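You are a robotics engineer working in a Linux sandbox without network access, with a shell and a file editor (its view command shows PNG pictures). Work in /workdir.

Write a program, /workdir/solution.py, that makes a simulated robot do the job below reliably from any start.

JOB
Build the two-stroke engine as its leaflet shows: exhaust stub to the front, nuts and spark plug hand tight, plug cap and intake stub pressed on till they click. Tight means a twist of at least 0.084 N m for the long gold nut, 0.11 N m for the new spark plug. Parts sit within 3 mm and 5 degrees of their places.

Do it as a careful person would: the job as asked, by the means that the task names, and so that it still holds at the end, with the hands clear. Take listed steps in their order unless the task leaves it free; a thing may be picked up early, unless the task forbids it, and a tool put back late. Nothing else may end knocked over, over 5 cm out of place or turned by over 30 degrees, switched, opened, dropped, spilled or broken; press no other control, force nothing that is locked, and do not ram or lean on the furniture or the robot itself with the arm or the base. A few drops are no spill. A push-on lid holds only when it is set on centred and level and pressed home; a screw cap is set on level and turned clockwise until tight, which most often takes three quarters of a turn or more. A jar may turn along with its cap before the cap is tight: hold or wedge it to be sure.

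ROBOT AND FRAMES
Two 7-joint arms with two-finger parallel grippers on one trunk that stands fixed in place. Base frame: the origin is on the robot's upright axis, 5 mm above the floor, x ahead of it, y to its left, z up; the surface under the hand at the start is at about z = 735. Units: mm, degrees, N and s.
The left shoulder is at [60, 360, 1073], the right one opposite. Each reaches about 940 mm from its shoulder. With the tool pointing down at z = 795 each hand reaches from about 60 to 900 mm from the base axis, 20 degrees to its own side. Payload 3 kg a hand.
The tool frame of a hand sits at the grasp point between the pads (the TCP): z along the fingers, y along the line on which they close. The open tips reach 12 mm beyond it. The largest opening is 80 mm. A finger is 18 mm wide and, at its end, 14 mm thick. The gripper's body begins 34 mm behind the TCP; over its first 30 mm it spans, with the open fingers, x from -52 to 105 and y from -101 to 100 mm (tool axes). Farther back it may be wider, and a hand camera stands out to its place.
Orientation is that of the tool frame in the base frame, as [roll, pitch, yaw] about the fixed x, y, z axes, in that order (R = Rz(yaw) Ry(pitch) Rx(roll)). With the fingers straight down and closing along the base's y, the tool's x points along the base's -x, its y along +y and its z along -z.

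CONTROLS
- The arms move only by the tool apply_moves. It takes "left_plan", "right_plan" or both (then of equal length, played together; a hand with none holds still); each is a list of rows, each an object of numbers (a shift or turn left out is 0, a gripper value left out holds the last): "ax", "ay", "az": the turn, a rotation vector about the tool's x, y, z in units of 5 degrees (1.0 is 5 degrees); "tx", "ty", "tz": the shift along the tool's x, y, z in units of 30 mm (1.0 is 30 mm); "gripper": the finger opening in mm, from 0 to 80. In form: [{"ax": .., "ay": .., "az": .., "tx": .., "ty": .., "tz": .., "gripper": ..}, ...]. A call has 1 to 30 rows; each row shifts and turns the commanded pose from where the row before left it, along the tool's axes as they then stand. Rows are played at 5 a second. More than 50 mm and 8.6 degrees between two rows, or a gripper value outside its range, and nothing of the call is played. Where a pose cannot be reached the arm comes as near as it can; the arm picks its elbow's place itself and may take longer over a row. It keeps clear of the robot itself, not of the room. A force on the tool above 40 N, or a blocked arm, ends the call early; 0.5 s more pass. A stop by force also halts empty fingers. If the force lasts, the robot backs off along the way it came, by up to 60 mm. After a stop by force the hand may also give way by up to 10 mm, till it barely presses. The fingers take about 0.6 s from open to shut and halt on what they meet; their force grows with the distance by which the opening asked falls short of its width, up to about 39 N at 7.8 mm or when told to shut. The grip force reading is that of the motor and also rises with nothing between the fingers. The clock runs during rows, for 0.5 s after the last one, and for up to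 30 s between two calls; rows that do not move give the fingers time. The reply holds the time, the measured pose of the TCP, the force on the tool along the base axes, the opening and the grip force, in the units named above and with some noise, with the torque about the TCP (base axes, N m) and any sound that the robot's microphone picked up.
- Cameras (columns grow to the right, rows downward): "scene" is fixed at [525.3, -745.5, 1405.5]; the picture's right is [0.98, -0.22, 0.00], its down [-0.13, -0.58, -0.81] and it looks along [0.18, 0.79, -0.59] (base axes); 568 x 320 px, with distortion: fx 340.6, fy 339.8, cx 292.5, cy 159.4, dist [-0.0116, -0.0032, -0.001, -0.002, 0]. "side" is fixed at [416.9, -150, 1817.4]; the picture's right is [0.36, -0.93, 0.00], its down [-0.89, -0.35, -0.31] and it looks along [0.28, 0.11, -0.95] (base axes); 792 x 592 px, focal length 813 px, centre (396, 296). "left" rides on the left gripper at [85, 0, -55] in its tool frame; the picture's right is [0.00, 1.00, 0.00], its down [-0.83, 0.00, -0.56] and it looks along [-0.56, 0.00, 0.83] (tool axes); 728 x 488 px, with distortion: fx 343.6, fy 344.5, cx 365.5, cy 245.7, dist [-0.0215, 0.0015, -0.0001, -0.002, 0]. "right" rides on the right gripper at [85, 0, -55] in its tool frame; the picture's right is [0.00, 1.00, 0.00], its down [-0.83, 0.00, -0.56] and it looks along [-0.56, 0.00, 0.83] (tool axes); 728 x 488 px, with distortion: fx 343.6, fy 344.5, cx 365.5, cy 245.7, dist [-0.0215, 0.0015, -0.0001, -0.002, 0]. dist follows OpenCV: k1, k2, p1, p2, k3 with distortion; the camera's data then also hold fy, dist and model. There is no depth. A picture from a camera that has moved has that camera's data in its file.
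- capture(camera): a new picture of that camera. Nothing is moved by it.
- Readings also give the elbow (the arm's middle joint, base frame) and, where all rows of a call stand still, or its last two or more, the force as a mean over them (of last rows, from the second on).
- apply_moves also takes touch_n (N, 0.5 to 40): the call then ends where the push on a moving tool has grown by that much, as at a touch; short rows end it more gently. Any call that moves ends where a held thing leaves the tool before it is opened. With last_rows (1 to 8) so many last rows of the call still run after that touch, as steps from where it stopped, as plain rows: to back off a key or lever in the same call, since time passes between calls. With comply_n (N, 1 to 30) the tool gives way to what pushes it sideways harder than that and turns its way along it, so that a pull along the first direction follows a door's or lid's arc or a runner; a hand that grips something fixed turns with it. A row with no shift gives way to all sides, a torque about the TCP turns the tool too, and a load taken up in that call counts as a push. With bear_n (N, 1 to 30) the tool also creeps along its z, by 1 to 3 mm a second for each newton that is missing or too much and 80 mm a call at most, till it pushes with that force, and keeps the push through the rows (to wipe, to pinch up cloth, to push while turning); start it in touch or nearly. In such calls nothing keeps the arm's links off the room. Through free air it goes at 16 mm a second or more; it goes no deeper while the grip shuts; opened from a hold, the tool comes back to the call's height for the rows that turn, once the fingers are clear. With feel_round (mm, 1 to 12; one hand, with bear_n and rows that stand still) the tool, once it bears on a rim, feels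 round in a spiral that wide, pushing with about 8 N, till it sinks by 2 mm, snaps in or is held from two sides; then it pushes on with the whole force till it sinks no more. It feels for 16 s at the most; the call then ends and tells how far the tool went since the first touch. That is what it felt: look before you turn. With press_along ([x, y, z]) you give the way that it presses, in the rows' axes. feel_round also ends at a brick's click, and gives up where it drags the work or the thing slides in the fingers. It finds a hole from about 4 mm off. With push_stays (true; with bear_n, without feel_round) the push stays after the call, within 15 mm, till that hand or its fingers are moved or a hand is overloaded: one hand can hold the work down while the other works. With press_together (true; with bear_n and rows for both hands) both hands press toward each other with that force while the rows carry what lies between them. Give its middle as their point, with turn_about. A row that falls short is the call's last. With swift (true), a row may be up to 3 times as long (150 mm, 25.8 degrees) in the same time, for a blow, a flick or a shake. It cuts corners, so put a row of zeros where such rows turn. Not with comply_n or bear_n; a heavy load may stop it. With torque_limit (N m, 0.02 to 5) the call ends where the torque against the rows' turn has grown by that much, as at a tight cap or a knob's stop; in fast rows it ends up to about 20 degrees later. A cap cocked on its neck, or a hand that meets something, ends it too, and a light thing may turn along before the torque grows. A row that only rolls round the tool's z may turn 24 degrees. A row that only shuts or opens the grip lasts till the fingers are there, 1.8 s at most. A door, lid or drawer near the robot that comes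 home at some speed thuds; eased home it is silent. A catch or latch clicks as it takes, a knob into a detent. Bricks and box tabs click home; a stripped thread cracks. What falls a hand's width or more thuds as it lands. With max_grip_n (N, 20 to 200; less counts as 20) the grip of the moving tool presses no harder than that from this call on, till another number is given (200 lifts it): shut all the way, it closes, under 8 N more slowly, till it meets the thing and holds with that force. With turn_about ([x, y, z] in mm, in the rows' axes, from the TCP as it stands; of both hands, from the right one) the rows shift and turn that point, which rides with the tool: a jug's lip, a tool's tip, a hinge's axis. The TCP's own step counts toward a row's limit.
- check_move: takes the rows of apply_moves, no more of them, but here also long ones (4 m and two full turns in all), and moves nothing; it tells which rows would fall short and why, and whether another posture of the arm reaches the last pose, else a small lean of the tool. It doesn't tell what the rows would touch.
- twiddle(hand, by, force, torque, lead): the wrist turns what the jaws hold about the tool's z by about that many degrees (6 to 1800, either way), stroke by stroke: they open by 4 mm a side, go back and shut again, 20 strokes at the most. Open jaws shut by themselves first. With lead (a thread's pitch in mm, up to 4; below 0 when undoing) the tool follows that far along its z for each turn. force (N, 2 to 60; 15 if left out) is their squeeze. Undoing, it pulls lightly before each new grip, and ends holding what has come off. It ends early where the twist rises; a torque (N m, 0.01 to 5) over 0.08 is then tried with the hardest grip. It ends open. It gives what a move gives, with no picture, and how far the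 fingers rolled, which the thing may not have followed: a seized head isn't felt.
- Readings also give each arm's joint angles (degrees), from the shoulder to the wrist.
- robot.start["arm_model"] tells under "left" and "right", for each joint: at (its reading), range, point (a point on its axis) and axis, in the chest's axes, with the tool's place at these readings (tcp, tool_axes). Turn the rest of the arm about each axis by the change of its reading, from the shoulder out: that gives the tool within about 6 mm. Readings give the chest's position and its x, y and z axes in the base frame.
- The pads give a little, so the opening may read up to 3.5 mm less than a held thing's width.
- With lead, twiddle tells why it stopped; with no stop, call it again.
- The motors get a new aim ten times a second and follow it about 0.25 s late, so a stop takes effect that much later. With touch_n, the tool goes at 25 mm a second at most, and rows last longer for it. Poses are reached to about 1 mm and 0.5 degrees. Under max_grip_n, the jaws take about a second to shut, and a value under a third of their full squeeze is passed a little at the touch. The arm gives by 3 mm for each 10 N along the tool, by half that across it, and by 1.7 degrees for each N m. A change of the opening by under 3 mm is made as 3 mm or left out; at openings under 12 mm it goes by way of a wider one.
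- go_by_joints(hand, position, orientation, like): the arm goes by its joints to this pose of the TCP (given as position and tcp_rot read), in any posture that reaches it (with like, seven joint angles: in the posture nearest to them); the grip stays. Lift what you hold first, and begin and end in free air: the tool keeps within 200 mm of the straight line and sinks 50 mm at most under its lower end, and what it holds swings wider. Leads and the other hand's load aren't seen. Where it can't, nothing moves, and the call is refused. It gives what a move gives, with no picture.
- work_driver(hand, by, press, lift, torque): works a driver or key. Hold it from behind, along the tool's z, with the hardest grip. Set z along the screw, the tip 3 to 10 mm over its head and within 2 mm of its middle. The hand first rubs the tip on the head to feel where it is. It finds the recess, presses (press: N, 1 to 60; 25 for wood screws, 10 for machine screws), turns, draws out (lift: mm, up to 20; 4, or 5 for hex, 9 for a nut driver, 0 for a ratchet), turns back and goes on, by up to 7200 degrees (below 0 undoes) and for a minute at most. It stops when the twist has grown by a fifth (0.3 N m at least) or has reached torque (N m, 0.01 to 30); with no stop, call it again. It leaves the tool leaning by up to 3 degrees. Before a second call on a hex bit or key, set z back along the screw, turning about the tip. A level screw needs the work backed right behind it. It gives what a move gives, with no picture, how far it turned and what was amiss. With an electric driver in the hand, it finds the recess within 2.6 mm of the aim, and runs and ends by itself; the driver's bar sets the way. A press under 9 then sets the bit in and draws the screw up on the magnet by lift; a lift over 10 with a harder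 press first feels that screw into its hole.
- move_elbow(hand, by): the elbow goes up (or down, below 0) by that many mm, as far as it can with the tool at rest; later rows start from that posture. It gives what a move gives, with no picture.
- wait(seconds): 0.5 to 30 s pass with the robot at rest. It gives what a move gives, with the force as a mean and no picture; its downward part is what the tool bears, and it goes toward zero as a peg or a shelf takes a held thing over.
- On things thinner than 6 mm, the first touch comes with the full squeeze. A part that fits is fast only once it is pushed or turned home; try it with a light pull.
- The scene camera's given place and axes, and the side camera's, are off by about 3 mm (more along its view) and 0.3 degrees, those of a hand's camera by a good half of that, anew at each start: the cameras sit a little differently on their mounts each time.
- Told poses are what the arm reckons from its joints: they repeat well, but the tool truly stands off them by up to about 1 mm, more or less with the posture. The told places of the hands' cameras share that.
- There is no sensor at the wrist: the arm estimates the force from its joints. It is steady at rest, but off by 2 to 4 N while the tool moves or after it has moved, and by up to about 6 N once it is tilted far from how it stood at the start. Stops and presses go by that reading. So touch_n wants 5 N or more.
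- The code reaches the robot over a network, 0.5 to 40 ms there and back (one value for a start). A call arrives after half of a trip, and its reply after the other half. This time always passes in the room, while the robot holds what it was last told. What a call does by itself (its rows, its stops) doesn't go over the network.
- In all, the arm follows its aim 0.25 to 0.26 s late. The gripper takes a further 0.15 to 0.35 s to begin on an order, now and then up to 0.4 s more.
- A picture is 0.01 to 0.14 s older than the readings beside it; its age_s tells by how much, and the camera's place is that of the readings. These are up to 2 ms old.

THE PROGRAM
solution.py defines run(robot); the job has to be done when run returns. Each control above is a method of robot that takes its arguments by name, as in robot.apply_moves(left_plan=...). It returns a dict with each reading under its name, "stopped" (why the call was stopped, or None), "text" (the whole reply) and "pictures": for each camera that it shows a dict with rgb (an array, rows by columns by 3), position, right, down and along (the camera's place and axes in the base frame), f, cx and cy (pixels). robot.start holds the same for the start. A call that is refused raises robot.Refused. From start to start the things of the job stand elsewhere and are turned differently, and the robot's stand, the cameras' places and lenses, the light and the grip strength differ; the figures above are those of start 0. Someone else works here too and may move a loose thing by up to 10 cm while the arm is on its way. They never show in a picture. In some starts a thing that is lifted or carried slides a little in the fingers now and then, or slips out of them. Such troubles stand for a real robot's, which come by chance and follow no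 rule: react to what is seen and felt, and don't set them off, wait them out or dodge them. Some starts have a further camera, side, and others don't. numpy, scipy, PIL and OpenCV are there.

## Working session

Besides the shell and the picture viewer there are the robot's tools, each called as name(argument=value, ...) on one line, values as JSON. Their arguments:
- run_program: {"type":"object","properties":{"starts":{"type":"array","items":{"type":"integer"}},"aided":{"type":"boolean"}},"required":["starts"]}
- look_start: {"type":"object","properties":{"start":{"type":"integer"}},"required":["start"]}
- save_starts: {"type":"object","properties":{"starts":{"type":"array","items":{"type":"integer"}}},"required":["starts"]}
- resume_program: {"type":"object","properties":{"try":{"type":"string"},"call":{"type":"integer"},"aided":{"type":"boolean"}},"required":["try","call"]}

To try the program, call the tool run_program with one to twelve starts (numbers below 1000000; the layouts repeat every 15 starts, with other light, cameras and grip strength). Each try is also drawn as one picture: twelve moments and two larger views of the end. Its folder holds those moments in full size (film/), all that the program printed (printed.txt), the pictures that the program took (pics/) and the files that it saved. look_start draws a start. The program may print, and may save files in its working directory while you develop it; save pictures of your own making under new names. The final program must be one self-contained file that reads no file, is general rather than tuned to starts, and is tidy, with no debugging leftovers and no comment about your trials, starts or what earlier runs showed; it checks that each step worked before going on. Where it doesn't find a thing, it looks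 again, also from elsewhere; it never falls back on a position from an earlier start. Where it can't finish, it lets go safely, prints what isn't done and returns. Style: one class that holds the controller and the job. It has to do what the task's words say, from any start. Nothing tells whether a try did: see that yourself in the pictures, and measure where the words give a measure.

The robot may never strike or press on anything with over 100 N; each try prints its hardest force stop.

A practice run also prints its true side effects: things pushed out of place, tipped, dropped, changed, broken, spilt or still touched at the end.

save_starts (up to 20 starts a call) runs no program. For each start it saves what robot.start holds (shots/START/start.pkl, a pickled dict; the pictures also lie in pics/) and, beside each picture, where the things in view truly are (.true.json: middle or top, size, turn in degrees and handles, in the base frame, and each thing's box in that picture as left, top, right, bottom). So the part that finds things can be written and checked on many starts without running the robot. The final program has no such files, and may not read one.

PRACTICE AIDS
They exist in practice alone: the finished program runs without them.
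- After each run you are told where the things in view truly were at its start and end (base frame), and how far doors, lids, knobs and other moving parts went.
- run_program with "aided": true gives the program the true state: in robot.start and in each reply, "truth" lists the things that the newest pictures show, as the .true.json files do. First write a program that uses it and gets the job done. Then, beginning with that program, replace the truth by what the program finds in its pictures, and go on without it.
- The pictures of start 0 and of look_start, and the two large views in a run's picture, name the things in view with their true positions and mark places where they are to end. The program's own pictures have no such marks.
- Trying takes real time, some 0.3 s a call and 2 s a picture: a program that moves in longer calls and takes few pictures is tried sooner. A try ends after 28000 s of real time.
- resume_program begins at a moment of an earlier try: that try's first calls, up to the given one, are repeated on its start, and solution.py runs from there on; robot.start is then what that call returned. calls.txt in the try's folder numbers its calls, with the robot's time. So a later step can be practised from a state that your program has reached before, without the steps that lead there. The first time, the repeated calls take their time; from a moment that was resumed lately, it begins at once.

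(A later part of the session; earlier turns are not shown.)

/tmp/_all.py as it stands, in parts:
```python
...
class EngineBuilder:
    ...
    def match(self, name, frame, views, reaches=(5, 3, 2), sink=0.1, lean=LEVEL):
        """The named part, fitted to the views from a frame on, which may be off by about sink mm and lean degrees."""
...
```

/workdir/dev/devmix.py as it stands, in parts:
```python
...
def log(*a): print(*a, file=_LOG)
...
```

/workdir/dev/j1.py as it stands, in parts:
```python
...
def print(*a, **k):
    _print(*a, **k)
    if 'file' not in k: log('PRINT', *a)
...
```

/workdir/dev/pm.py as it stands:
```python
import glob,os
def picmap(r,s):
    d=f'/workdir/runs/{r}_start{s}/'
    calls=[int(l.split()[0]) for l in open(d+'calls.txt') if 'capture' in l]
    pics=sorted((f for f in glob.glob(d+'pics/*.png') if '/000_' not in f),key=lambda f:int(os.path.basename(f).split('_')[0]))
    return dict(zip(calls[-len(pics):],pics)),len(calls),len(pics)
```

run_program(starts=[238,239,240,241,242,243,244,245,246,247])

```text
start 238: the program ran to its end; ended at 1757 s after 693 calls; force stops 0; side effects: none; picture: runs/042_start238/film.png
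truly, at the start (base frame, mm): green base gasket middle [811.0, 339.0, 758.0], turned -107.0 degrees; copper head gasket middle [916.0, 306.0, 758.0], turned -107.0 degrees; finned cylinder barrel middle [513.0, 217.0, 772.0], turned -71.0 degrees; small finned head middle [701.0, 199.0, 754.0], turned 124.0 degrees; hollow dowel middle [490.0, -173.0, 749.0], turned 31.0 degrees; hollow dowel middle [750.0, -409.0, 749.0], turned 25.0 degrees; thick black washer middle [636.0, -174.0, 766.0], turned -100.0 degrees; thick black washer middle [627.0, -223.0, 766.0], turned -100.0 degrees; thick black washer middle [618.0, -272.0, 766.0], turned -100.0 degrees; thick black washer middle [609.0, -322.0, 766.0], turned -100.0 degrees; reed valve middle [840.0, -346.0, 758.0], turned 108.0 degrees; long gold nut middle [585.0, -164.0, 764.0], turned -100.0 degrees; long gold nut middle [576.0, -214.0, 764.0], turned -100.0 degrees; long gold nut middle [567.0, -263.0, 764.0], turned -100.0 degrees; long gold nut middle [558.0, -312.0, 764.0], turned -100.0 degrees; new spark plug middle [677.0, -283.0, 781.0], turned -100.0 degrees
truly, at the end (base frame, mm): green base gasket middle [663.0, 27.0, 834.0], turned -100.0 degrees; copper head gasket middle [662.0, 27.0, 897.0], turned -100.0 degrees; finned cylinder barrel middle [653.0, 29.0, 866.0], turned -100.0 degrees; small finned head middle [663.0, 27.0, 911.0], turned 80.0 degrees; hollow dowel middle [685.0, -5.0, 836.0], turned 46.0 degrees; hollow dowel middle [639.0, 59.0, 836.0], turned 15.0 degrees; thick black washer middle [694.0, 50.0, 926.0], turned -100.0 degrees; thick black washer middle [630.0, 5.0, 926.0], turned -56.0 degrees; thick black washer middle [684.0, -6.0, 926.0], turned -85.0 degrees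; thick black washer middle [639.0, 60.0, 926.0], turned -70.0 degrees; reed valve middle [648.0, -55.0, 804.0], turned -100.0 degrees; long gold nut middle [694.0, 50.0, 936.0], turned -81.0 degrees; long gold nut middle [629.0, 4.0, 936.0], turned -113.0 degrees; long gold nut middle [684.0, -6.0, 936.0], turned -135.0 degrees; long gold nut middle [639.0, 60.0, 936.0], turned -58.0 degrees; new spark plug middle [663.0, 27.0, 945.0], turned -60.0 degrees
fitted 18

start 239: the program ran to its end; ended at 1903 s after 776 calls; force stops 0; side effects: none; picture: runs/042_start239/film.png
truly, at the start (base frame, mm): green base gasket middle [579.0, 506.0, 751.0], turned -81.0 degrees; copper head gasket middle [688.0, 524.0, 751.0], turned -81.0 degrees; finned cylinder barrel middle [397.0, 303.0, 765.0], turned 134.0 degrees; small finned head middle [669.0, 387.0, 747.0], turned -167.0 degrees; hollow dowel middle [533.0, -100.0, 742.0], turned -158.0 degrees; hollow dowel middle [568.0, 37.0, 739.0], turned 113.0 degrees; thick black washer middle [657.0, -30.0, 759.0], turned -90.0 degrees; thick black washer middle [657.0, -80.0, 759.0], turned -90.0 degrees; thick black washer middle [657.0, -130.0, 759.0], turned -90.0 degrees; thick black washer middle [657.0, -180.0, 759.0], turned -90.0 degrees; reed valve middle [501.0, 121.0, 751.0], turned 81.0 degrees; long gold nut middle [605.0, -30.0, 757.0], turned -90.0 degrees; long gold nut middle [605.0, -80.0, 757.0], turned -90.0 degrees; long gold nut middle [605.0, -130.0, 757.0], turned -90.0 degrees; long gold nut middle [605.0, -180.0, 757.0], turned -90.0 degrees; new spark plug middle [717.0, -130.0, 773.0], turned -90.0 degrees
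truly, at the end (base frame, mm): green base gasket middle [616.0, 170.0, 827.0], turned -80.0 degrees; copper head gasket middle [616.0, 170.0, 890.0], turned -80.0 degrees; finned cylinder barrel middle [606.0, 168.0, 859.0], turned -80.0 degrees; small finned head middle [616.0, 169.0, 904.0], turned -79.0 degrees; hollow dowel middle [583.0, 192.0, 829.0], turned -132.0 degrees; hollow dowel middle [648.0, 148.0, 829.0], turned 168.0 degrees; thick black washer middle [637.0, 202.0, 919.0], turned -64.0 degrees; thick black washer middle [593.0, 138.0, 919.0], turned -58.0 degrees; thick black washer middle [649.0, 148.0, 919.0], turned -64.0 degrees; thick black washer middle [583.0, 192.0, 919.0], turned -64.0 degrees; reed valve middle [632.0, 89.0, 797.0], turned 101.0 degrees; long gold nut middle [638.0, 203.0, 929.0], turned -73.0 degrees; long gold nut middle [593.0, 137.0, 929.0], turned -74.0 degrees; long gold nut middle [648.0, 148.0, 929.0], turned -82.0 degrees; long gold nut middle [583.0, 192.0, 929.0], turned -64.0 degrees; new spark plug middle [616.0, 169.0, 937.0], turned -59.0 degrees
The washer: it had to be put aside.
fitted 18

start 240: the program ran to its end; ended at 2779 s after 1156 calls; force stops 0; side effects: none; picture: runs/042_start240/film.png
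truly, at the start (base frame, mm): green base gasket middle [594.0, 342.0, 761.0], turned -70.0 degrees; copper head gasket middle [698.0, 379.0, 761.0], turned -70.0 degrees; finned cylinder barrel middle [515.0, 138.0, 775.0], turned 10.0 degrees; small finned head middle [654.0, 212.0, 757.0], turned -103.0 degrees; hollow dowel middle [782.0, 155.0, 752.0], turned 56.0 degrees; hollow dowel middle [763.0, -51.0, 752.0], turned 81.0 degrees; thick black washer middle [719.0, -180.0, 769.0], turned -78.0 degrees; thick black washer middle [730.0, -229.0, 769.0], turned -78.0 degrees; thick black washer middle [740.0, -278.0, 769.0], turned -78.0 degrees; thick black washer middle [750.0, -327.0, 769.0], turned -78.0 degrees; reed valve middle [804.0, 36.0, 761.0], turned -60.0 degrees; long gold nut middle [668.0, -191.0, 767.0], turned -78.0 degrees; long gold nut middle [679.0, -240.0, 767.0], turned -78.0 degrees; long gold nut middle [689.0, -289.0, 767.0], turned -78.0 degrees; long gold nut middle [700.0, -338.0, 767.0], turned -78.0 degrees; new spark plug middle [799.0, -266.0, 784.0], turned -78.0 degrees
truly, at the end (base frame, mm): green base gasket middle [671.0, 43.0, 837.0], turned -81.0 degrees; copper head gasket middle [671.0, 42.0, 901.0], turned -171.0 degrees; finned cylinder barrel middle [662.0, 40.0, 869.0], turned -81.0 degrees; small finned head middle [672.0, 42.0, 914.0], turned -81.0 degrees; hollow dowel middle [703.0, 19.0, 839.0], turned 74.0 degrees; hollow dowel middle [640.0, 66.0, 840.0], turned -148.0 degrees; thick black washer middle [695.0, 74.0, 929.0], turned -178.0 degrees; thick black washer middle [648.0, 10.0, 929.0], turned -74.0 degrees; thick black washer middle [703.0, 19.0, 929.0], turned -51.0 degrees; thick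 black washer middle [640.0, 66.0, 929.0], turned -52.0 degrees; reed valve middle [685.0, -39.0, 807.0], turned -81.0 degrees; long gold nut middle [695.0, 74.0, 939.0], turned -121.0 degrees; long gold nut middle [648.0, 10.0, 939.0], turned -62.0 degrees; long gold nut middle [704.0, 19.0, 939.0], turned -70.0 degrees; long gold nut middle [639.0, 66.0, 939.0], turned -81.0 degrees; new spark plug middle [672.0, 42.0, 948.0], turned -48.0 degrees
The copper head gasket: it slipped out of the fingers.
The washer: it slipped out of the fingers.
The washer: it slipped out of the fingers.
The washer: it was not quite where it had been seen.
The washer: it was not quite where it had been seen.
The long gold nut: it slipped out of the fingers.
The reed valve: it is not on its seat.
The reed valve: it had to be put aside.
fitted 18

start 241: the program ran to its end; ended at 1993 s after 841 calls; force stops 0; side effects: none; picture: runs/042_start241/film.png
truly, at the start (base frame, mm): green base gasket middle [508.0, 292.0, 748.0], turned -76.0 degrees; copper head gasket middle [614.0, 319.0, 748.0], turned -76.0 degrees; finned cylinder barrel middle [802.0, -56.0, 762.0], turned -16.0 degrees; small finned head middle [747.0, 176.0, 744.0], turned -92.0 degrees; hollow dowel middle [944.0, -315.0, 738.0], turned 164.0 degrees; hollow dowel middle [836.0, -405.0, 738.0], turned -125.0 degrees; thick black washer middle [715.0, -199.0, 755.0], turned -76.0 degrees; thick black washer middle [727.0, -247.0, 755.0], turned -76.0 degrees; thick black washer middle [738.0, -296.0, 755.0], turned -76.0 degrees; thick black washer middle [750.0, -344.0, 755.0], turned -76.0 degrees; reed valve middle [480.0, -157.0, 747.0], turned -177.0 degrees; long gold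 nut middle [664.0, -211.0, 754.0], turned -76.0 degrees; long gold nut middle [676.0, -260.0, 754.0], turned -76.0 degrees; long gold nut middle [688.0, -308.0, 754.0], turned -76.0 degrees; long gold nut middle [700.0, -357.0, 754.0], turned -76.0 degrees; new spark plug middle [797.0, -282.0, 770.0], turned -76.0 degrees
truly, at the end (base frame, mm): green base gasket middle [676.0, -1.0, 824.0], turned -80.0 degrees; copper head gasket middle [677.0, -1.0, 887.0], turned -80.0 degrees; finned cylinder barrel middle [667.0, -3.0, 855.0], turned -80.0 degrees; small finned head middle [677.0, -1.0, 901.0], turned -80.0 degrees; thick black washer middle [698.0, 31.0, 915.0], turned -95.0 degrees; thick black washer middle [654.0, -33.0, 915.0], turned -50.0 degrees; thick black washer middle [709.0, -24.0, 915.0], turned -50.0 degrees; thick black washer middle [644.0, 21.0, 915.0], turned -50.0 degrees; reed valve middle [691.0, -83.0, 793.0], turned 100.0 degrees; long gold nut middle [699.0, 31.0, 926.0], turned -74.0 degrees; long gold nut middle [653.0, -34.0, 926.0], turned -62.0 degrees; long gold nut middle [708.0, -24.0, 926.0], turned -69.0 degrees; long gold nut middle [643.0, 21.0, 926.0], turned -66.0 degrees; new spark plug middle [677.0, -1.0, 934.0], turned -40.0 degrees; red plug cap middle [677.0, -1.0, 960.0], turned -11.0 degrees; black intake stub middle [691.0, -83.0, 822.0], turned -5.0 degrees
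The green base gasket: it slipped out of the fingers.
The long gold nut: it slipped out of the fingers.
fitted 18

start 242: the program ran to its end; ended at 1880 s after 806 calls; force stops 0; side effects: none; picture: runs/042_start242/film.png
truly, at the start (base frame, mm): green base gasket middle [550.0, 398.0, 759.0], turned -78.0 degrees; copper head gasket middle [658.0, 421.0, 759.0], turned -78.0 degrees; finned cylinder barrel middle [543.0, 139.0, 773.0], turned 119.0 degrees; small finned head middle [680.0, 280.0, 755.0], turned -52.0 degrees; hollow dowel middle [752.0, -340.0, 749.0], turned -17.0 degrees; hollow dowel middle [776.0, 82.0, 749.0], turned -141.0 degrees; thick black washer middle [708.0, -104.0, 766.0], turned -74.0 degrees; thick black washer middle [722.0, -152.0, 766.0], turned -74.0 degrees; thick black washer middle [736.0, -200.0, 766.0], turned -74.0 degrees; thick black washer middle [749.0, -248.0, 766.0], turned -74.0 degrees; reed valve middle [509.0, -18.0, 758.0], turned -26.0 degrees; long gold nut middle [658.0, -118.0, 765.0], turned -74.0 degrees; long gold nut middle [672.0, -166.0, 765.0], turned -74.0 degrees; long gold nut middle [686.0, -214.0, 765.0], turned -74.0 degrees; long gold nut middle [699.0, -262.0, 765.0], turned -74.0 degrees; new spark plug middle [793.0, -183.0, 781.0], turned -74.0 degrees
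truly, at the end (base frame, mm): green base gasket middle [676.0, 84.0, 835.0], turned -76.0 degrees; copper head gasket middle [676.0, 84.0, 898.0], turned -76.0 degrees; finned cylinder barrel middle [667.0, 81.0, 866.0], turned -76.0 degrees; small finned head middle [676.0, 83.0, 912.0], turned -77.0 degrees; hollow dowel middle [710.0, 64.0, 837.0], turned 2.0 degrees; thick black washer middle [696.0, 118.0, 926.0], turned -62.0 degrees; thick black washer middle [655.0, 51.0, 926.0], turned -70.0 degrees; thick black washer middle [709.0, 63.0, 926.0], turned -47.0 degrees; thick black washer middle [642.0, 105.0, 926.0], turned -47.0 degrees; reed valve middle [696.0, 5.0, 804.0], turned -76.0 degrees; long gold nut middle [697.0, 118.0, 937.0], turned -73.0 degrees; long gold nut middle [655.0, 50.0, 937.0], turned -57.0 degrees; long gold nut middle [710.0, 63.0, 937.0], turned -125.0 degrees; long gold nut middle [642.0, 105.0, 937.0], turned -63.0 degrees; new spark plug middle [676.0, 83.0, 945.0], turned -37.0 degrees; red plug cap middle [676.0, 83.0, 970.0], turned -52.0 degrees
The cylinder barrel: it was no longer at its place.
The cylinder barrel: it does not sit right.
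The cylinder barrel: it does not sit right.
fitted 18

start 243: the program ran to its end; ended at 5291 s after 2061 calls; force stops 124, the hardest at 55 N; side effects: none; picture: runs/042_start243/film.png
truly, at the start (base frame, mm): green base gasket middle [813.0, 275.0, 761.0], turned -98.0 degrees; copper head gasket middle [922.0, 260.0, 761.0], turned -98.0 degrees; finned cylinder barrel middle [524.0, 114.0, 775.0], turned 118.0 degrees; small finned head middle [764.0, 159.0, 757.0], turned -80.0 degrees; hollow dowel middle [751.0, -30.0, 751.0], turned 75.0 degrees; hollow dowel middle [537.0, -32.0, 751.0], turned 10.0 degrees; thick black washer middle [535.0, -197.0, 768.0], turned -97.0 degrees; thick black washer middle [530.0, -246.0, 768.0], turned -97.0 degrees; thick black washer middle [524.0, -296.0, 768.0], turned -97.0 degrees; thick black washer middle [518.0, -346.0, 768.0], turned -97.0 degrees; reed valve middle [829.0, -116.0, 760.0], turned -110.0 degrees; long gold nut middle [484.0, -190.0, 767.0], turned -96.0 degrees; long gold nut middle [478.0, -240.0, 767.0], turned -97.0 degrees; long gold nut middle [472.0, -290.0, 767.0], turned -97.0 degrees; long gold nut middle [466.0, -340.0, 767.0], turned -97.0 degrees; new spark plug middle [584.0, -303.0, 783.0], turned -97.0 degrees
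truly, at the end (base frame, mm): green base gasket middle [664.0, -25.0, 837.0], turned -98.0 degrees; copper head gasket middle [664.0, -26.0, 900.0], turned -98.0 degrees; finned cylinder barrel middle [655.0, -25.0, 868.0], turned -98.0 degrees; small finned head middle [665.0, -26.0, 914.0], turned -98.0 degrees; hollow dowel middle [688.0, -57.0, 839.0], turned 102.0 degrees; hollow dowel middle [640.0, 5.0, 840.0], turned 20.0 degrees; thick black washer middle [696.0, -2.0, 928.0], turned -65.0 degrees; thick black washer middle [632.0, -49.0, 928.0], turned -76.0 degrees; thick black washer middle [688.0, -58.0, 928.0], turned -52.0 degrees; thick black washer middle [640.0, 6.0, 928.0], turned -79.0 degrees; reed valve middle [513.0, 35.0, 755.0], turned 79.0 degrees; long gold nut middle [696.0, -2.0, 939.0], turned -79.0 degrees; long gold nut middle [632.0, -50.0, 939.0], turned -106.0 degrees; long gold nut middle [688.0, -58.0, 939.0], turned -87.0 degrees; long gold nut middle [640.0, 6.0, 939.0], turned -38.0 degrees; new spark plug middle [665.0, -26.0, 947.0], turned -76.0 degrees
The dowel: it had to be put aside.
The reed valve: it was no longer at its place.
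The intake stub: it is not on its seat.
The intake stub: it had to be put aside.
The intake stub: it had to be put aside.
The intake stub: it slipped out of the fingers.
The intake stub: it was not quite where it had been seen.
The intake stub: the fingers did not close on it.
The intake stub: the hand could not get at it.
The intake stub: the hand could not get at it.
The intake stub: the hand could not get at it.
FAILED Setback('the hand could not get at it')
fitted 17

start 244: the program ran to its end; ended at 2201 s after 923 calls; force stops 1, the hardest at 40 N; side effects: none; picture: runs/042_start244/film.png
truly, at the start (base frame, mm): green base gasket middle [737.0, 361.0, 751.0], turned -92.0 degrees; copper head gasket middle [847.0, 357.0, 751.0], turned -92.0 degrees; finned cylinder barrel middle [441.0, 60.0, 765.0], turned -67.0 degrees; small finned head middle [751.0, 224.0, 747.0], turned 167.0 degrees; hollow dowel middle [598.0, -367.0, 742.0], turned -87.0 degrees; hollow dowel middle [778.0, -396.0, 742.0], turned 44.0 degrees; thick black washer middle [645.0, -150.0, 759.0], turned -106.0 degrees; thick black washer middle [631.0, -198.0, 759.0], turned -106.0 degrees; thick black washer middle [617.0, -246.0, 759.0], turned -106.0 degrees; thick black washer middle [604.0, -294.0, 759.0], turned -106.0 degrees; reed valve middle [781.0, -26.0, 751.0], turned 92.0 degrees; long gold nut middle [595.0, -135.0, 757.0], turned -106.0 degrees; long gold nut middle [581.0, -184.0, 757.0], turned -106.0 degrees; long gold nut middle [567.0, -232.0, 757.0], turned -106.0 degrees; long gold nut middle [554.0, -280.0, 757.0], turned -106.0 degrees; new spark plug middle [675.0, -262.0, 773.0], turned -106.0 degrees
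truly, at the end (base frame, mm): green base gasket middle [666.0, 52.0, 827.0], turned -102.0 degrees; copper head gasket middle [666.0, 53.0, 890.0], turned -11.0 degrees; finned cylinder barrel middle [657.0, 54.0, 859.0], turned -102.0 degrees; small finned head middle [667.0, 53.0, 904.0], turned -101.0 degrees; hollow dowel middle [644.0, 85.0, 829.0], turned -41.0 degrees; hollow dowel middle [688.0, 19.0, 829.0], turned 75.0 degrees; thick black washer middle [699.0, 75.0, 919.0], turned -95.0 degrees; thick black washer middle [632.0, 30.0, 919.0], turned -63.0 degrees; thick black washer middle [688.0, 20.0, 919.0], turned -176.0 degrees; thick black washer middle [643.0, 85.0, 919.0], turned -65.0 degrees; reed valve middle [651.0, -28.0, 797.0], turned 80.0 degrees; long gold nut middle [699.0, 74.0, 929.0], turned -84.0 degrees; long gold nut middle [633.0, 30.0, 929.0], turned -109.0 degrees; long gold nut middle [688.0, 19.0, 929.0], turned -134.0 degrees; long gold nut middle [644.0, 85.0, 929.0], turned -54.0 degrees; new spark plug middle [667.0, 53.0, 937.0], turned -67.0 degrees
The green base gasket: it slipped out of the fingers.
The copper head gasket: it slipped out of the fingers.
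The copper head gasket: it slipped out of the fingers.
The head: it slipped out of the fingers.
The head: it slipped out of the fingers.
The washer: it slipped out of the fingers.
The long gold nut: it slipped out of the fingers.
fitted 18

start 245: the program ran to its end; ended at 1774 s after 733 calls; force stops 0; side effects: none; picture: runs/042_start245/film.png
truly, at the start (base frame, mm): green base gasket middle [630.0, 527.0, 750.0], turned -91.0 degrees; copper head gasket middle [740.0, 526.0, 750.0], turned -91.0 degrees; finned cylinder barrel middle [730.0, 396.0, 765.0], turned 89.0 degrees; small finned head middle [499.0, 226.0, 747.0], turned 70.0 degrees; hollow dowel middle [819.0, 152.0, 741.0], turned -17.0 degrees; hollow dowel middle [796.0, 194.0, 741.0], turned -142.0 degrees; thick black washer middle [637.0, -36.0, 758.0], turned -87.0 degrees; thick black washer middle [640.0, -86.0, 758.0], turned -87.0 degrees; thick black washer middle [643.0, -136.0, 758.0], turned -87.0 degrees; thick black washer middle [646.0, -186.0, 758.0], turned -87.0 degrees; reed valve middle [526.0, 97.0, 750.0], turned 128.0 degrees; long gold nut middle [585.0, -39.0, 757.0], turned -87.0 degrees; long gold nut middle [588.0, -89.0, 757.0], turned -87.0 degrees; long gold nut middle [591.0, -139.0, 757.0], turned -87.0 degrees; long gold nut middle [594.0, -189.0, 757.0], turned -87.0 degrees; new spark plug middle [703.0, -133.0, 773.0], turned -87.0 degrees
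truly, at the end (base frame, mm): green base gasket middle [659.0, 188.0, 826.0], turned -86.0 degrees; copper head gasket middle [658.0, 188.0, 890.0], turned -86.0 degrees; finned cylinder barrel middle [649.0, 187.0, 858.0], turned -87.0 degrees; small finned head middle [658.0, 189.0, 903.0], turned 94.0 degrees; hollow dowel middle [629.0, 214.0, 828.0], turned -90.0 degrees; hollow dowel middle [689.0, 162.0, 828.0], turned 178.0 degrees; thick black washer middle [684.0, 218.0, 918.0], turned -72.0 degrees; thick black washer middle [632.0, 158.0, 918.0], turned -72.0 degrees; thick black washer middle [687.0, 162.0, 918.0], turned -72.0 degrees; thick black washer middle [628.0, 214.0, 918.0], turned -88.0 degrees; reed valve middle [664.0, 106.0, 796.0], turned 94.0 degrees; long gold nut middle [685.0, 218.0, 928.0], turned -69.0 degrees; long gold nut middle [632.0, 158.0, 928.0], turned -67.0 degrees; long gold nut middle [688.0, 162.0, 928.0], turned -75.0 degrees; long gold nut middle [629.0, 214.0, 928.0], turned -73.0 degrees; new spark plug middle [658.0, 189.0, 937.0], turned -67.0 degrees
fitted 18

start 246: the program ran to its end; ended at 1735 s after 706 calls; force stops 0; side effects: none; picture: runs/042_start246/film.png
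truly, at the start (base frame, mm): green base gasket middle [598.0, 447.0, 760.0], turned -81.0 degrees; copper head gasket middle [707.0, 464.0, 760.0], turned -81.0 degrees; finned cylinder barrel middle [753.0, 184.0, 774.0], turned 115.0 degrees; small finned head middle [614.0, 320.0, 756.0], turned -66.0 degrees; hollow dowel middle [636.0, -287.0, 751.0], turned 61.0 degrees; hollow dowel middle [524.0, 100.0, 751.0], turned 124.0 degrees; thick black washer middle [590.0, -43.0, 768.0], turned -85.0 degrees; thick black washer middle [594.0, -93.0, 768.0], turned -85.0 degrees; thick black washer middle [598.0, -143.0, 768.0], turned -85.0 degrees; thick black washer middle [602.0, -193.0, 768.0], turned -85.0 degrees; reed valve middle [821.0, -122.0, 760.0], turned -126.0 degrees; long gold nut middle [538.0, -47.0, 766.0], turned -85.0 degrees; long gold nut middle [542.0, -97.0, 766.0], turned -85.0 degrees; long gold nut middle [546.0, -147.0, 766.0], turned -85.0 degrees; long gold nut middle [551.0, -197.0, 766.0], turned -85.0 degrees; new spark plug middle [658.0, -138.0, 783.0], turned -85.0 degrees
truly, at the end (base frame, mm): green base gasket middle [628.0, 147.0, 836.0], turned -80.0 degrees; copper head gasket middle [628.0, 147.0, 900.0], turned -80.0 degrees; finned cylinder barrel middle [619.0, 146.0, 868.0], turned -80.0 degrees; small finned head middle [628.0, 147.0, 913.0], turned -81.0 degrees; hollow dowel middle [596.0, 170.0, 838.0], turned 97.0 degrees; thick black washer middle [651.0, 179.0, 928.0], turned -44.0 degrees; thick black washer middle [605.0, 115.0, 928.0], turned -56.0 degrees; thick black washer middle [660.0, 124.0, 928.0], turned -59.0 degrees; thick black washer middle [596.0, 170.0, 928.0], turned -57.0 degrees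; reed valve middle [642.0, 65.0, 806.0], turned -80.0 degrees; long gold nut middle [651.0, 179.0, 938.0], turned -61.0 degrees; long gold nut middle [605.0, 115.0, 938.0], turned -76.0 degrees; long gold nut middle [660.0, 124.0, 938.0], turned -85.0 degrees; long gold nut middle [596.0, 170.0, 938.0], turned -83.0 degrees; new spark plug middle [628.0, 147.0, 947.0], turned -44.0 degrees; red plug cap middle [628.0, 147.0, 972.0], turned -58.0 degrees
fitted 18

start 247: the program ran to its end; ended at 1889 s after 748 calls; force stops 0; side effects: none; picture: runs/042_start247/film.png
truly, at the start (base frame, mm): green base gasket middle [566.0, 525.0, 759.0], turned -76.0 degrees; copper head gasket middle [673.0, 552.0, 759.0], turned -76.0 degrees; finned cylinder barrel middle [359.0, 296.0, 773.0], turned 155.0 degrees; small finned head middle [687.0, 384.0, 755.0], turned 69.0 degrees; hollow dowel middle [784.0, 168.0, 749.0], turned -154.0 degrees; hollow dowel middle [812.0, 97.0, 749.0], turned 101.0 degrees; thick black washer middle [628.0, 17.0, 766.0], turned -93.0 degrees; thick black washer middle [625.0, -33.0, 766.0], turned -93.0 degrees; thick black washer middle [623.0, -83.0, 766.0], turned -93.0 degrees; thick black washer middle [620.0, -133.0, 766.0], turned -93.0 degrees; reed valve middle [750.0, 274.0, 758.0], turned 17.0 degrees; long gold nut middle [576.0, 20.0, 765.0], turned -93.0 degrees; long gold nut middle [573.0, -30.0, 765.0], turned -93.0 degrees; long gold nut middle [571.0, -80.0, 765.0], turned -93.0 degrees; long gold nut middle [568.0, -130.0, 765.0], turned -93.0 degrees; new spark plug middle [682.0, -86.0, 781.0], turned -93.0 degrees
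truly, at the end (base frame, mm): green base gasket middle [619.0, 208.0, 835.0], turned -77.0 degrees; copper head gasket middle [619.0, 209.0, 898.0], turned -77.0 degrees; finned cylinder barrel middle [610.0, 206.0, 866.0], turned -78.0 degrees; small finned head middle [619.0, 209.0, 912.0], turned 103.0 degrees; hollow dowel middle [586.0, 229.0, 836.0], turned 141.0 degrees; hollow dowel middle [652.0, 187.0, 836.0], turned 80.0 degrees; thick black washer middle [640.0, 242.0, 926.0], turned -63.0 degrees; thick black washer middle [598.0, 174.0, 926.0], turned -78.0 degrees; thick black washer middle [653.0, 187.0, 926.0], turned -77.0 degrees; thick black washer middle [585.0, 230.0, 926.0], turned -38.0 degrees; reed valve middle [638.0, 128.0, 804.0], turned -77.0 degrees; long gold nut middle [640.0, 242.0, 937.0], turned -57.0 degrees; long gold nut middle [598.0, 175.0, 937.0], turned -74.0 degrees; long gold nut middle [653.0, 187.0, 937.0], turned -80.0 degrees; long gold nut middle [586.0, 229.0, 937.0], turned -64.0 degrees; new spark plug middle [619.0, 209.0, 945.0], turned -69.0 degrees
The head: it was no longer at its place.
fitted 18
```

```bash
cd /workdir; grep -v joints runs/042_start243/log.txt | sed -n '/CHECKPOINT reed/,$p' | cut -c1-250 | head -90
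```

```text
CHECKPOINT reed call 763 clock 1931.5
Mon Jan  4 23:03:11 2027
PLAN reed right c2 det0 tilt 24 grip 24 w36 yaw -90 turn 69 span 467 open 48 0s
 LOSE #770 reed [480.24   0.02 743.7 ] []
PRINT The reed valve: it was no longer at its place.
CHECKPOINT search call 770 clock 1940.6
 spot #786 reed [480.01  -3.24 745.91] yaw -91.52 tilt 56.51 score 1.04 n 447
 TRUE []
PLAN reed right c9 det1 tilt 45 grip 12 w42 yaw -2 turn -18 span 451 open 54 0s
 at [479.66  -3.3  745.36] yaw 88.88 tilt 56.48 score 0.88 n 663 turn err 0.3
  #800 apply_moves right {'max_grip_n': 200} p[450.5, -3.4, 766.0] F[-0.5, 2.3, 0.5] gap 41.2/31.9 
 hold #803 [ -5.97  -0.1  -35.66] r[ -9.25   8.4  -89.06] 0.89/188 LOOSE 41.2
 hold #808 [ -6.01  -0.04 -35.64] r[ -9.32   8.47 -89.06] 0.96/188 firm 41.2
 hold #811 [ -6.04  -0.05 -35.63] r[ -9.37   8.52 -89.1 ] 0.96/188 firm 41.2
 line_up ('[-160. -135.    0.] r[ 0.   -0.   68.06]', 'drop 0.0')
 lower True 8.0 [ 0.33  0.97 -0.21] r[ 0.2   0.18 -0.03]
PLAN reed right c2 det0 tilt 24 grip 24 w36 yaw -30 turn 80 span 657 open 48 0s
 at [552.98 151.02 743.7 ] yaw 149.33 tilt 0.05 score 0.86 n 579 
  #829 apply_moves right {'max_grip_n': 200} p[555.0, 149.6, 779.0] F[1.2, -0.9, -1.3] gap 35.3/32.0 
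 hold #832 [-12.14   0.2  -33.37] r[-0.06 23.86 -0.1 ] 0.78/162 firm 35.3
 hold #837 [-12.11   0.1  -33.4 ] r[-0.1  23.77 -0.13] 0.81/162 firm 35.3
 hold #842 [-12.07   0.11 -33.44] r[-0.14 23.66 -0.09] 0.83/162 firm 35.3
 line_up ('[82.16 -0.24 45.7 ] r[  -0.      0.   -179.87]', 'drop 4.0')
  #844 apply_moves right {'touch_n': 6} p[651.6, -109.1, 828.1] F[0.6, 0.6, 0.0] gap 35.3/31.8 stopped in row 6 (right hand): TOUCH
 lower True 7.0 [ 0.54 -0.09  3.24] r[-0.12 -0.04 -0.09]
 guide #848 h -0.8 [80.29 -0.44 45.17] r[-0.07  0.62  0.21] 0.99/138
CHECKPOINT stub call 848 clock 2094.8
Mon Jan  4 23:06:58 2027
PLAN stub right c1 det0 tilt 24 grip 24 w26.2 yaw -172 turn -32 span 451 open 38 0s
 at [ 650.09 -285.24  752.58] yaw 8.33 tilt 0.00 score 0.69 n 732 
  #860 apply_moves right {'max_grip_n': 200} p[648.1, -286.3, 784.4] F[1.3, 1.0, 0.2] gap 25.4/31.8 
 hold #863 [-11.01   0.3  -29.44] r[ 0.   23.76 -0.  ] 0.61/200 firm 25.4
 hold #873 [-10.97   0.24 -29.38] r[ 0.01 23.78 -0.01] 0.62/196 firm 24.5
 hold #879 [-10.96   0.16 -29.35] r[ 0.02 23.8  -0.02] 0.60/196 firm 24.5
 line_up ('[81.43 -0.54 73.76] r[   0.      0.   -179.81]', 'drop 0.0')
  #880 apply_moves right {'touch_n': 6} p[651.9, -107.7, 856.7] F[2.2, -0.9, -0.7] gap 24.5/32.5 stopped in row 4 (right hand): TOUCH
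  #881 apply_moves right {'bear_n': 9, 'press_along': [0.40514158677986245, 0.0015956733617051022, 0.9142525627462127], 'feel_round': 3} p[651.2, -112.1, 850.3] F[0.2, 0.4, 1.1] gap 24.5/31.4 the right tool went since the first touch: [-0.9, -4.1, -6
  #882 apply_moves right {'touch_n': 6} p[651.3, -112.1, 850.3] F[0.8, 0.3, -0.3] gap 24.5/32.2 stopped in row 2 (right hand): TOUCH
 lower True 3.6 [-3.66 -0.5   1.58] r[-0.07 -0.2   0.11]
  #883 apply_moves right {'bear_n': 30, 'press_along': [0.40673664307580015, 0.001594436800761212, 0.9135440662336533]} p[652.5, -111.2, 849.1] F[-8.8, -1.3, 29.9] gap 24.5/31.8 heard: snap
 guide #887 h 0.7 [82.06  0.82 74.93] r[1.89 1.04 0.21] 0.42/255
 guide #894 h 0.4 [83.71  0.57 74.59] r[ 0.7  -3.32  0.21] 0.52/510
 LOSE #894 stub [ 651.72 -105.36  817.89] []
PRINT The intake stub: it is not on its seat.
CHECKPOINT search call 894 clock 2153.9
 spot #909 stub [ 652.4  -108.22  817.8 ] yaw 12.88 tilt 0.04 score 0.82 n 511
 TRUE []
PLAN stub right c1 det0 tilt 24 grip 24 w26.2 yaw -107 turn 45 span 522 open 38 0s
 at [ 652.28 -108.29  817.61] yaw 72.88 tilt 0.03 score 0.71 n 731 
  #918 apply_moves right {'max_grip_n': 200} p[651.6, -109.7, 849.1] F[1.7, 0.3, -0.3] gap 25.7/32.1 
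 hold #921 [-11.4    0.17 -29.21] r[-0.   24.17 -0.  ] 0.62/199 firm 25.7
 hold #925 [-11.41   0.22 -29.23] r[-0.01 24.16  0.  ] 0.58/199 firm 25.7
  #928 apply_moves right {} p[655.1, -108.8, 871.8] F[0.9, -0.8, 2.6] gap 26.0/32.1 stopped in row 2 (right hand): the force on the tool passed its limit at 42 N (the readings are from after the stop); the commanded pose is now the measured one
  #930 apply_moves right {} p[655.3, -109.3, 871.4] F[1.0, -0.7, 2.0] gap 25.7/31.9 stopped in row 4 (right hand): the force on the tool passed its limit at 44 N (the readings are from after the stop); the commanded pose is now the measured one
  #932 apply_moves right {} p[656.8, -110.3, 871.1] F[1.3, -0.7, 3.7] gap 25.7/32.1 stopped in row 4 (right hand): the force on the tool passed its limit at 43 N (the readings are from after the stop); the commanded pose is now the measured one
  #934 apply_moves right {} p[656.1, -110.0, 870.9] F[2.0, -1.0, 2.9] gap 25.7/32.4 stopped in row 4 (right hand): the force on the tool passed its limit at 44 N (the readings are from after the stop); the commanded pose is now the measured one
 hold #936 [ -9.08   0.89 -28.85] r[ 1.34 19.86  0.29] 0.75/201 LOOSE 25.7
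  #938 apply_moves right {} p[655.4, -108.4, 871.8] F[0.3, 0.4, 3.7] gap 25.4/31.8 stopped in row 3 (right hand): the force on the tool passed its limit at 41 N (the readings are from after the stop); the commanded pose is now the measured one
  #940 apply_moves right {} p[657.5, -110.2, 870.7] F[2.0, -1.7, 4.6] gap 25.4/31.9 stopped in row 4 (right hand): the force on the tool passed its limit at 43 N (the readings are from after the stop); the commanded pose is now the measured one
  #942 apply_moves right {} p[656.0, -109.3, 870.8] F[-0.4, -1.6, 4.5] gap 25.4/31.7 stopped in row 5 (right hand): the force on the tool passed its limit at 48 N (the readings are from after the stop); the commanded pose is now the measured one
  #944 apply_moves right {} p[656.0, -109.7, 870.6] F[-0.1, -0.7, 4.3] gap 25.1/32.1 stopped in row 4 (right hand): the force on the tool passed its limit at 42 N (the readings are from after the stop); the commanded pose is now the measured one
 hold #946 [ -9.08   0.8  -28.86] r[ 1.34 19.83  0.28] 0.31/198 firm 25.1
 line_up ('[80.3  -0.8  75.22] r[   0.      0.   -179.75]', 'drop 0.0')
  #947 apply_moves right {'touch_n': 6} p[656.1, -108.7, 871.0] F[0.5, -1.2, 3.0] gap 25.1/32.2 stopped in row 3 (right hand): TOUCH
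  #948 apply_moves right {'bear_n': 9, 'press_along': [0.3729877825758089, 0.09859565787265837, 0.922582793194106], 'feel_round': 3} p[654.6, -107.9, 870.9] F[0.2, -3.1, 5.8] gap 24.8/31.7 the right tool went since the first touch: [-1.2, 0.7, 0.1]
 lower False 3.6 [ 0.33 -5.8  21.9 ] r[-4.43 -2.29 -0.94]
 hold #950 [ -9.08   0.86 -28.88] r[ 1.33 19.81  0.28] 0.39/199 firm 24.8
 hold #955 [ -4.79   0.53 -28.26] r[ 1.02 10.53  0.21] 0.50/204 LOOSE 24.8
 line_up None
  #959 apply_moves right {} p[551.6, 151.8, 803.1] F[0.6, -0.4, -1.5] gap 24.8/31.6 stopped in row 7 (right hand): the force on the tool passed its limit at 40 N (the readings are from after the stop); the commanded pose is now the measured one
 hold #960 [ -3.63   1.02 -30.44] r[ 1.5  13.07  0.16] 0.67/197 LOOSE 24.8
 hold #964 [ -3.61   1.17 -30.4 ] r[ 1.53 13.1   0.16] 0.67/199 firm 24.8
  #966 apply_moves right {} p[553.9, 151.7, 802.2] F[0.4, -0.2, 2.3] gap 25.1/32.0 stopped in row 2 (right hand): the force on the tool passed its limit at 51 N (the readings are from after the stop); the commanded pose is now the measured one
  #967 apply_moves right {} p[554.7, 153.4, 802.1] F[-0.1, -0.6, 4.0] gap 24.8/31.4 stopped in row 9 (right hand): the force on the tool passed its limit at 44 N (the readings are from after the stop); the commanded pose is now the measured one
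  #968 apply_moves right {} p[555.5, 153.1, 802.1] F[1.0, -2.3, 5.3] gap 24.8/32.0 stopped in row 9 (right hand): the force on the tool passed its limit at 42 N (the readings are from after the stop); the commanded pose is now the measured one
  #969 apply_moves right {} p[556.8, 154.1, 802.0] F[0.4, -2.0, 4.7] gap 24.8/32.1 stopped in row 9 (right hand): the force on the tool passed its limit at 42 N (the readings are from after the stop); the commanded pose is now the measured one
  #970 apply_moves right {} p[556.8, 154.1, 802.0] F[0.0, -2.0, 4.7] gap 24.8/32.0 stopped in row 9 (right hand): the force on the tool passed its limit at 43 N (the readings are from after the stop); the commanded pose is now the measured one
  #971 apply_moves right {} p[557.1, 154.5, 802.0] F[-0.6, -2.2, 3.2] gap 24.8/31.5 stopped in row 9 (right hand): the force on the tool passed its limit at 43 N (the readings are from after the stop); the commanded pose is now the measured one
  #972 apply_moves right {} p[557.4, 154.9, 802.4] F[0.5, -1.5, 2.9] gap 24.8/31.9 stopped in row 9 (right hand): the force on the tool passed its limit at 47 N (the readings are from after the stop); the commanded pose is now the measured one
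  #973 apply_moves right {} p[557.4, 155.3, 801.8] F[0.5, -2.6, 3.6] gap 24.8/31.7 stopped in row 9 (right hand): the force on the tool passed its limit at 46 N (the readings are from after the stop); the commanded pose is now the measured one
 hold #974 [ -6.66   1.27 -29.85] r[ 2.1  20.21  0.17] 0.65/195 LOOSE 24.8
  #976 apply_moves right {} p[557.1, 153.6, 802.3] F[1.5, -0.7, 3.3] gap 24.8/31.7 stopped in row 2 (right hand): the force on the tool passed its limit at 52 N (the readings are from after the stop); the commanded pose is now the measured one
  #977 apply_moves right {} p[556.9, 153.5, 802.3] F[0.3, -0.4, 3.7] gap 24.8/32.8 stopped in row 9 (right hand): the force on the tool passed its limit at 42 N (the readings are from after the stop); the commanded pose is now the measured one
  #978 apply_moves right {} p[554.7, 154.2, 795.9] F[0.2, -0.4, 5.0] gap 24.8/32.3 stopped in row 9 (right hand): the force on the tool passed its limit at 52 N (the readings are from after the stop); the commanded pose is now the measured one
  #980 apply_moves right {} p[554.2, 154.0, 796.0] F[0.6, -0.2, 4.7] gap 24.8/32.1 stopped in row 3 (right hand): the force on the tool passed its limit at 41 N (the readings are from after the stop); the commanded pose is now the measured one
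  #982 apply_moves right {} p[553.8, 153.4, 795.8] F[1.1, 0.5, 2.2] gap 24.8/31.8 stopped in row 4 (right hand): the force on the tool passed its limit at 44 N (the readings are from after the stop); the commanded pose is now the measured one
 hold #984 [ -6.94   0.53 -23.18] r[ 0.31 25.6   0.6 ] 0.64/185 LOOSE 24.8
  #986 apply_moves right {} p[556.5, 152.9, 795.7] F[0.5, -0.5, 1.5] gap 24.8/31.9 stopped in row 2 (right hand): the force on the tool passed its limit at 50 N (the readings are from after the stop); the commanded pose is now the measured one
  #987 apply_moves right {} p[557.1, 153.5, 795.9] F[0.5, -0.8, 1.8] gap 24.8/32.7 stopped in row 9 (right hand): the force on the tool passed its limit at 42 N (the readings are from after the stop); the commanded pose is now the measured one
  #988 apply_moves right {} p[556.5, 152.7, 796.2] F[1.5, -0.7, 2.5] gap 24.8/32.1 stopped in row 9 (right hand): the force on the tool passed its limit at 43 N (the readings are from after the stop); the commanded pose is now the measured one
```

```bash
cd /workdir && grep -v joints runs/042_start240/log.txt | sed -n '/CHECKPOINT reed/,/CHECKPOINT stub/p' | cut -c1-250 | head -60
```

```text
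CHECKPOINT reed call 888 clock 2275.2
Mon Jan  4 23:07:07 2027
PLAN reed right c5 det0 tilt 24 grip 24 w36 yaw -150 turn -95 span 433 open 48 0s
 at [492.35  -6.21 744.79] yaw 40.16 tilt 0.00 score 0.35 n 589 
  #898 apply_moves right {'max_grip_n': 200} p[490.6, -7.7, 779.8] F[0.4, 0.4, 0.8] gap 35.2/45.5 
 hold #901 [-17.73  -0.98 -31.99] r[ 0.18 35.15  0.8 ] 0.61/151 LOOSE 35.2
 hold #912 [-17.72  -0.96 -31.98] r[ 0.17 35.15  0.8 ] 0.65/151 firm 35.2
 hold #916 [-17.71  -1.05 -31.97] r[ 0.17 35.15  0.8 ] 0.69/151 firm 35.2
 line_up ('[82.11  0.05 46.21] r[   0.      0.   -179.93]', 'drop 3.4')
  #918 apply_moves right {'touch_n': 6} p[685.0, -42.9, 846.9] F[0.6, 1.5, -0.8] gap 35.2/44.9 stopped in row 3 (right hand): TOUCH
  #919 apply_moves right {'bear_n': 9, 'press_along': [0.573576436351046, 0.0014296892988811538, 0.8191507966493979], 'feel_round': 3} p[685.5, -44.8, 846.5] F[-1.7, -0.4, 4.9] gap 35.2/44.6 the right tool went since the first touch: [0.7, -1.8, -0.4
 lower False 6.4 [-2.41 -1.32 19.18] r[-0.41 -0.05  2.05]
 hold #921 [-17.7   -1.03 -31.97] r[ 0.15 35.14  0.81] 0.63/151 firm 35.2
 hold #925 [-17.7   -0.94 -31.97] r[ 0.13 35.14  0.81] 0.60/151 firm 35.2
 hold #931 [-17.69  -0.88 -31.95] r[ 0.1  35.14  0.82] 0.67/151 firm 35.2
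 line_up ('[81.77 -0.01 46.51] r[   0.      0.   -179.86]', 'drop 3.5')
  #933 apply_moves right {'touch_n': 6} p[684.5, -42.4, 847.0] F[-2.3, 0.6, -0.7] gap 35.2/44.8 stopped in row 3 (right hand): TOUCH
  #934 apply_moves right {'bear_n': 9, 'press_along': [0.5792811723426787, -0.0014226656637172375, 0.8151265542182399], 'feel_round': 3} p[683.1, -42.0, 847.0] F[0.3, -4.2, 8.3] gap 35.2/44.8 the right tool went since the first touch: [-1.4, 0.4, 0.2
 lower False 6.5 [ 0.29  0.74 19.39] r[-0.24  0.05 -0.05]
 hold #936 [-17.68  -1.36 -31.96] r[ 0.07 35.13  0.84] 0.67/151 firm 35.2
 hold #941 [-17.68  -2.08 -31.95] r[ 0.04 35.13  0.85] 0.62/150 firm 35.2
 hold #949 [-17.67  -2.49 -31.95] r[ 0.01 35.12  0.86] 0.70/150 firm 35.2
 line_up ('[82.21  0.21 46.46] r[   0.     -0.   -179.91]', 'drop 3.5')
  #951 apply_moves right {'touch_n': 6} p[684.3, -43.3, 846.7] F[-0.1, 1.5, -0.3] gap 35.2/45.1 stopped in row 3 (right hand): TOUCH
  #952 apply_moves right {'bear_n': 9, 'press_along': [0.5764323161697933, -0.002852367995816285, 0.8171399200087729], 'feel_round': 3} p[683.3, -40.8, 847.1] F[-2.4, -3.6, 8.2] gap 35.2/44.2 the right tool went since the first touch: [-0.6, 2.5, 0.5
 lower False 6.5 [ 1.94 -0.99 19.55] r[-0.25 -0.08 -0.13]
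 hold #954 [-17.66  -3.29 -31.94] r[-0.03 35.11  0.87] 0.64/150 firm 35.2
 hold #959 [-17.68  -3.32 -31.97] r[ 0.   35.11  0.86] 0.63/150 firm 35.2
 hold #963 [-17.7   -3.34 -31.98] r[ 0.02 35.12  0.85] 0.64/150 firm 35.2
 line_up ('[-160. -135.    0.] r[ -0.    -0.   171.05]', 'drop 0.0')
 lower True 8.0 [ 0.39 -0.52 -2.07] r[-0.06  0.22 -0.18]
PLAN reed right c1 det0 tilt 24 grip 24 w36 yaw -90 turn 35 span 583 open 48 0s
 at [510.91 180.88 745.02] yaw 91.82 tilt 0.01 score 0.30 n 572 
  #977 apply_moves right {'max_grip_n': 200} p[511.5, 178.5, 780.4] F[-1.4, 0.5, -1.9] gap 35.2/44.7 
 hold #980 [-17.47   0.45 -31.69] r[ 0.67 34.92 -0.69] 0.60/155 LOOSE 35.2
 hold #985 [-24.25  -0.88 -37.17] r[-0.77 39.68 -0.12] 0.67/156 LOOSE 35.0
 hold #988 [-24.24  -1.22 -37.21] r[-0.81 39.64 -0.1 ] 0.58/155 firm 35.0
 hold #995 [-24.29  -1.47 -37.23] r[-0.83 39.68 -0.11] 0.64/155 firm 35.0
 line_up ('[82.36 -0.13 46.23] r[  0.    -0.   179.99]', 'drop 0.0')
 lower True 3.0 [ 2.89  0.87 -2.29] r[ 0.34 -0.02 -0.02]
 guide #1001 h 5.8 [81.74  0.62 51.75] r[-0.03 -0.04  1.54] 0.45/175
 guide #1007 h 2.6 [82.86  1.27 48.56] r[ 0.14  1.47 -0.11] 0.32/378
 LOSE #1007 reed [684.29 -38.41 790.78] []
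PRINT The reed valve: it is not on its seat.
 guide #1008 h 1.0 [82.16 -0.34 46.99] r[ 0.06 -0.11  0.04] 0.32/189
 guide #1014 h 1.1 [82.99  1.11 47.08] r[ 0.23 -1.16 -0.81] 0.37/357
 LOSE #1014 reed [684.29 -38.41 790.78] []
CHECKPOINT search call 1014 clock 2481.1
 spot #1025 reed [680.2  -45.93 848.14] yaw 98.26 tilt 179.99 score 0.85 n 682
 TRUE []
PLAN reed None 61s
PLAN reed None 62s
PLAN reed right c15 det9 tilt 24 grip 156 w10 yaw -120 turn 20 span 556 open 58 CRAMPED swivel 3 LAST 60s
 at [680.3  -45.63 847.92] yaw 98.07 tilt 179.97 score 0.82 n 853 turn err -1.1
  #1038 apply_moves right {'max_grip_n': 200} p[679.8, -48.6, 840.2] F[-1.3, 0.9, 0.6] gap 20.6/45.2 
 hold #1041 [14.08 -0.85  4.82] r[-146.39  -48.82   59.63] 0.66/209 LOOSE 20.6
  #1042 apply_moves right {} p[567.3, -56.7, 902.1] F[0.2, -0.5, -1.2] gap 0.0/35.6 heard: thud | stopped in row 8 (right hand): the held thing left the tool; the commanded pose is now the measured one
 LOSE #1046 reed [567.3 -56.4 883.3] []
PRINT The reed valve: it had to be put aside.
CHECKPOINT search call 1046 clock 2561.9
```

```bash
cd /workdir && grep -v joints runs/042_start240/log.txt | sed -n '1,/CHECKPOINT dowel 1/p' | cut -c1-200 | head -40; cat > dev/r3.py <<'E'
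import glob,re,numpy as np
from collections import defaultdict
T=defaultdict(list)
for d in sorted(glob.glob('runs/04[12]_start*')+glob.glob('runs/03[479]_start*')):
    L=open(d+'/log.txt').read().split('\n')
    for i,l in enumerate(L):
        if m:=re.match(r'PLAN (\w+)',l): cur=m[1]
        if (m:=re.match(r' at .*tilt (\S+) score (\S+) n (\d+)',l)) and not any('worked' in x for x in L[i:i+5]):
            h=next((x for x in L[i:i+5] if x.startswith((' hold',' LOSE'))),'')
            T[cur].append((float(m[2]),int(float(m[1])),int(m[3]),d[-3:],' '.join(h.split()[-3:-1]) if 'hold' in h else h[:6]))
for k,v in T.items(): print(k,len(v),np.median([x[0] for x in v]),[x for x in sorted(v) if x[0]<.6])
E
python dev/r3.py
```

```text
 spot #54 barrel [514.09 147.35 745.09] yaw 9.84 tilt 0.03 score 0.88 n 5433
 spot #54 head [653.7  211.58 744.81] yaw 77.49 tilt 0.02 score 0.95 n 2612
 spot #54 reed [804.06  36.84 744.79] yaw 120.17 tilt 0.01 score 0.91 n 821
 spot #54 dowel 1 [782.65 154.98 744.9 ] yaw -0.00 tilt 0.00 score 0.76 n 409
 spot #54 dowel 2 [763.18 -50.28 744.7 ] yaw 0.00 tilt 0.00 score 0.75 n 394
CHECKPOINT survey call 54 clock 85.5
PLAN reed left c25 det1 tilt 28 grip 21 w42 yaw -149 turn 89 span 717 open 55 CRAMPED swivel -19 81s
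 at [804.14  36.86 745.62] yaw -59.94 tilt 0.03 score 0.84 n 707 turn err -0.4
  #71 apply_moves left {'max_grip_n': 200} p[804.5, 36.7, 778.5] F[-2.8, 2.8, 0.1] gap 40.9/44.9 
 hold #74 [  9.1    0.31 -31.74] r[  15.33  -11.27 -100.2 ] 0.50/141 LOOSE 40.9
 hold #81 [  9.1    0.31 -31.74] r[  15.35  -11.26 -100.26] 0.43/143 firm 40.9
 hold #90 [  9.1    0.25 -31.75] r[  15.37  -11.25 -100.37] 0.47/143 firm 40.9
 line_up ('[  20. -185.    0.] r[  0.    -0.   -68.95]', 'drop 0.0')
  #91 apply_moves left {'touch_n': 6} p[492.7, -6.3, 780.8] F[-0.6, -0.1, 0.5] gap 40.9/45.0 stopped in row 3 (left hand): TOUCH
 lower True 8.0 [-0.22  0.47  2.98] r[ 0.14  0.09 -0.05]
CHECKPOINT dowel 1 call 94 clock 182.8
dowel 121 0.83 [(0.5, 89, 287, '221', ' LOSE '), (0.57, 92, 265, '221', '0.67/60 LOOSE')]
green 50 0.9 [(0.53, 0, 957, '244', '0.87/294 LOOSE')]
barrel 55 0.86 []
copper 55 0.87 []
head 49 0.92 []
washer 193 0.85 []
nut 188 0.9 []
plug 46 0.77 []
cap 51 0.82 []
reed 84 0.89 [(0.3, 0, 572, '240', '0.60/155 LOOSE'), (0.35, 0, 589, '240', '0.61/151 LOOSE')]
stub 52 0.72 [(0.24, 0, 728, '243', '0.10/196 firm'), (0.33, 96, 480, '243', ' LOSE '), (0.52, 90, 788, '243', '0.39/163 firm'), (0.54, 96, 500, '243', '0.55/128 LOOSE'), (0.55, 0, 733, '235', '0.48/204 firm'), (0.58, 88, 463, '243', '0.74/130 LOOSE')]
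```

```bash
cd /workdir && export OMP_NUM_THREADS=1 && cat > dev/sh.py <<'E'
import sys,cv2,numpy as np
sys.path.insert(0,'/workdir/dev')
from pm import picmap
run,st=sys.argv[1:3];P=picmap(run,st)[0];ims=[]
for c in map(int,sys.argv[3:]):
    k=max(x for x in P if x<=c);im=cv2.imread(P[k])[128:,124:604];im=(255*(im/255.)**.75).astype(np.uint8)
    im=cv2.resize(im,(400,300),interpolation=cv2.INTER_AREA);cv2.putText(im,str(k),(3,14),0,.5,(0,255,255),1);ims.append(im)
while len(ims)%3: ims.append(0*ims[0])
cv2.imwrite('/workdir/view/a.png',np.vstack([np.hstack(ims[i:i+3]) for i in range(0,len(ims),3)]))
E
python dev/sh.py 042 240 70 74 90 897 901 1007
```

```text
(no output)
```

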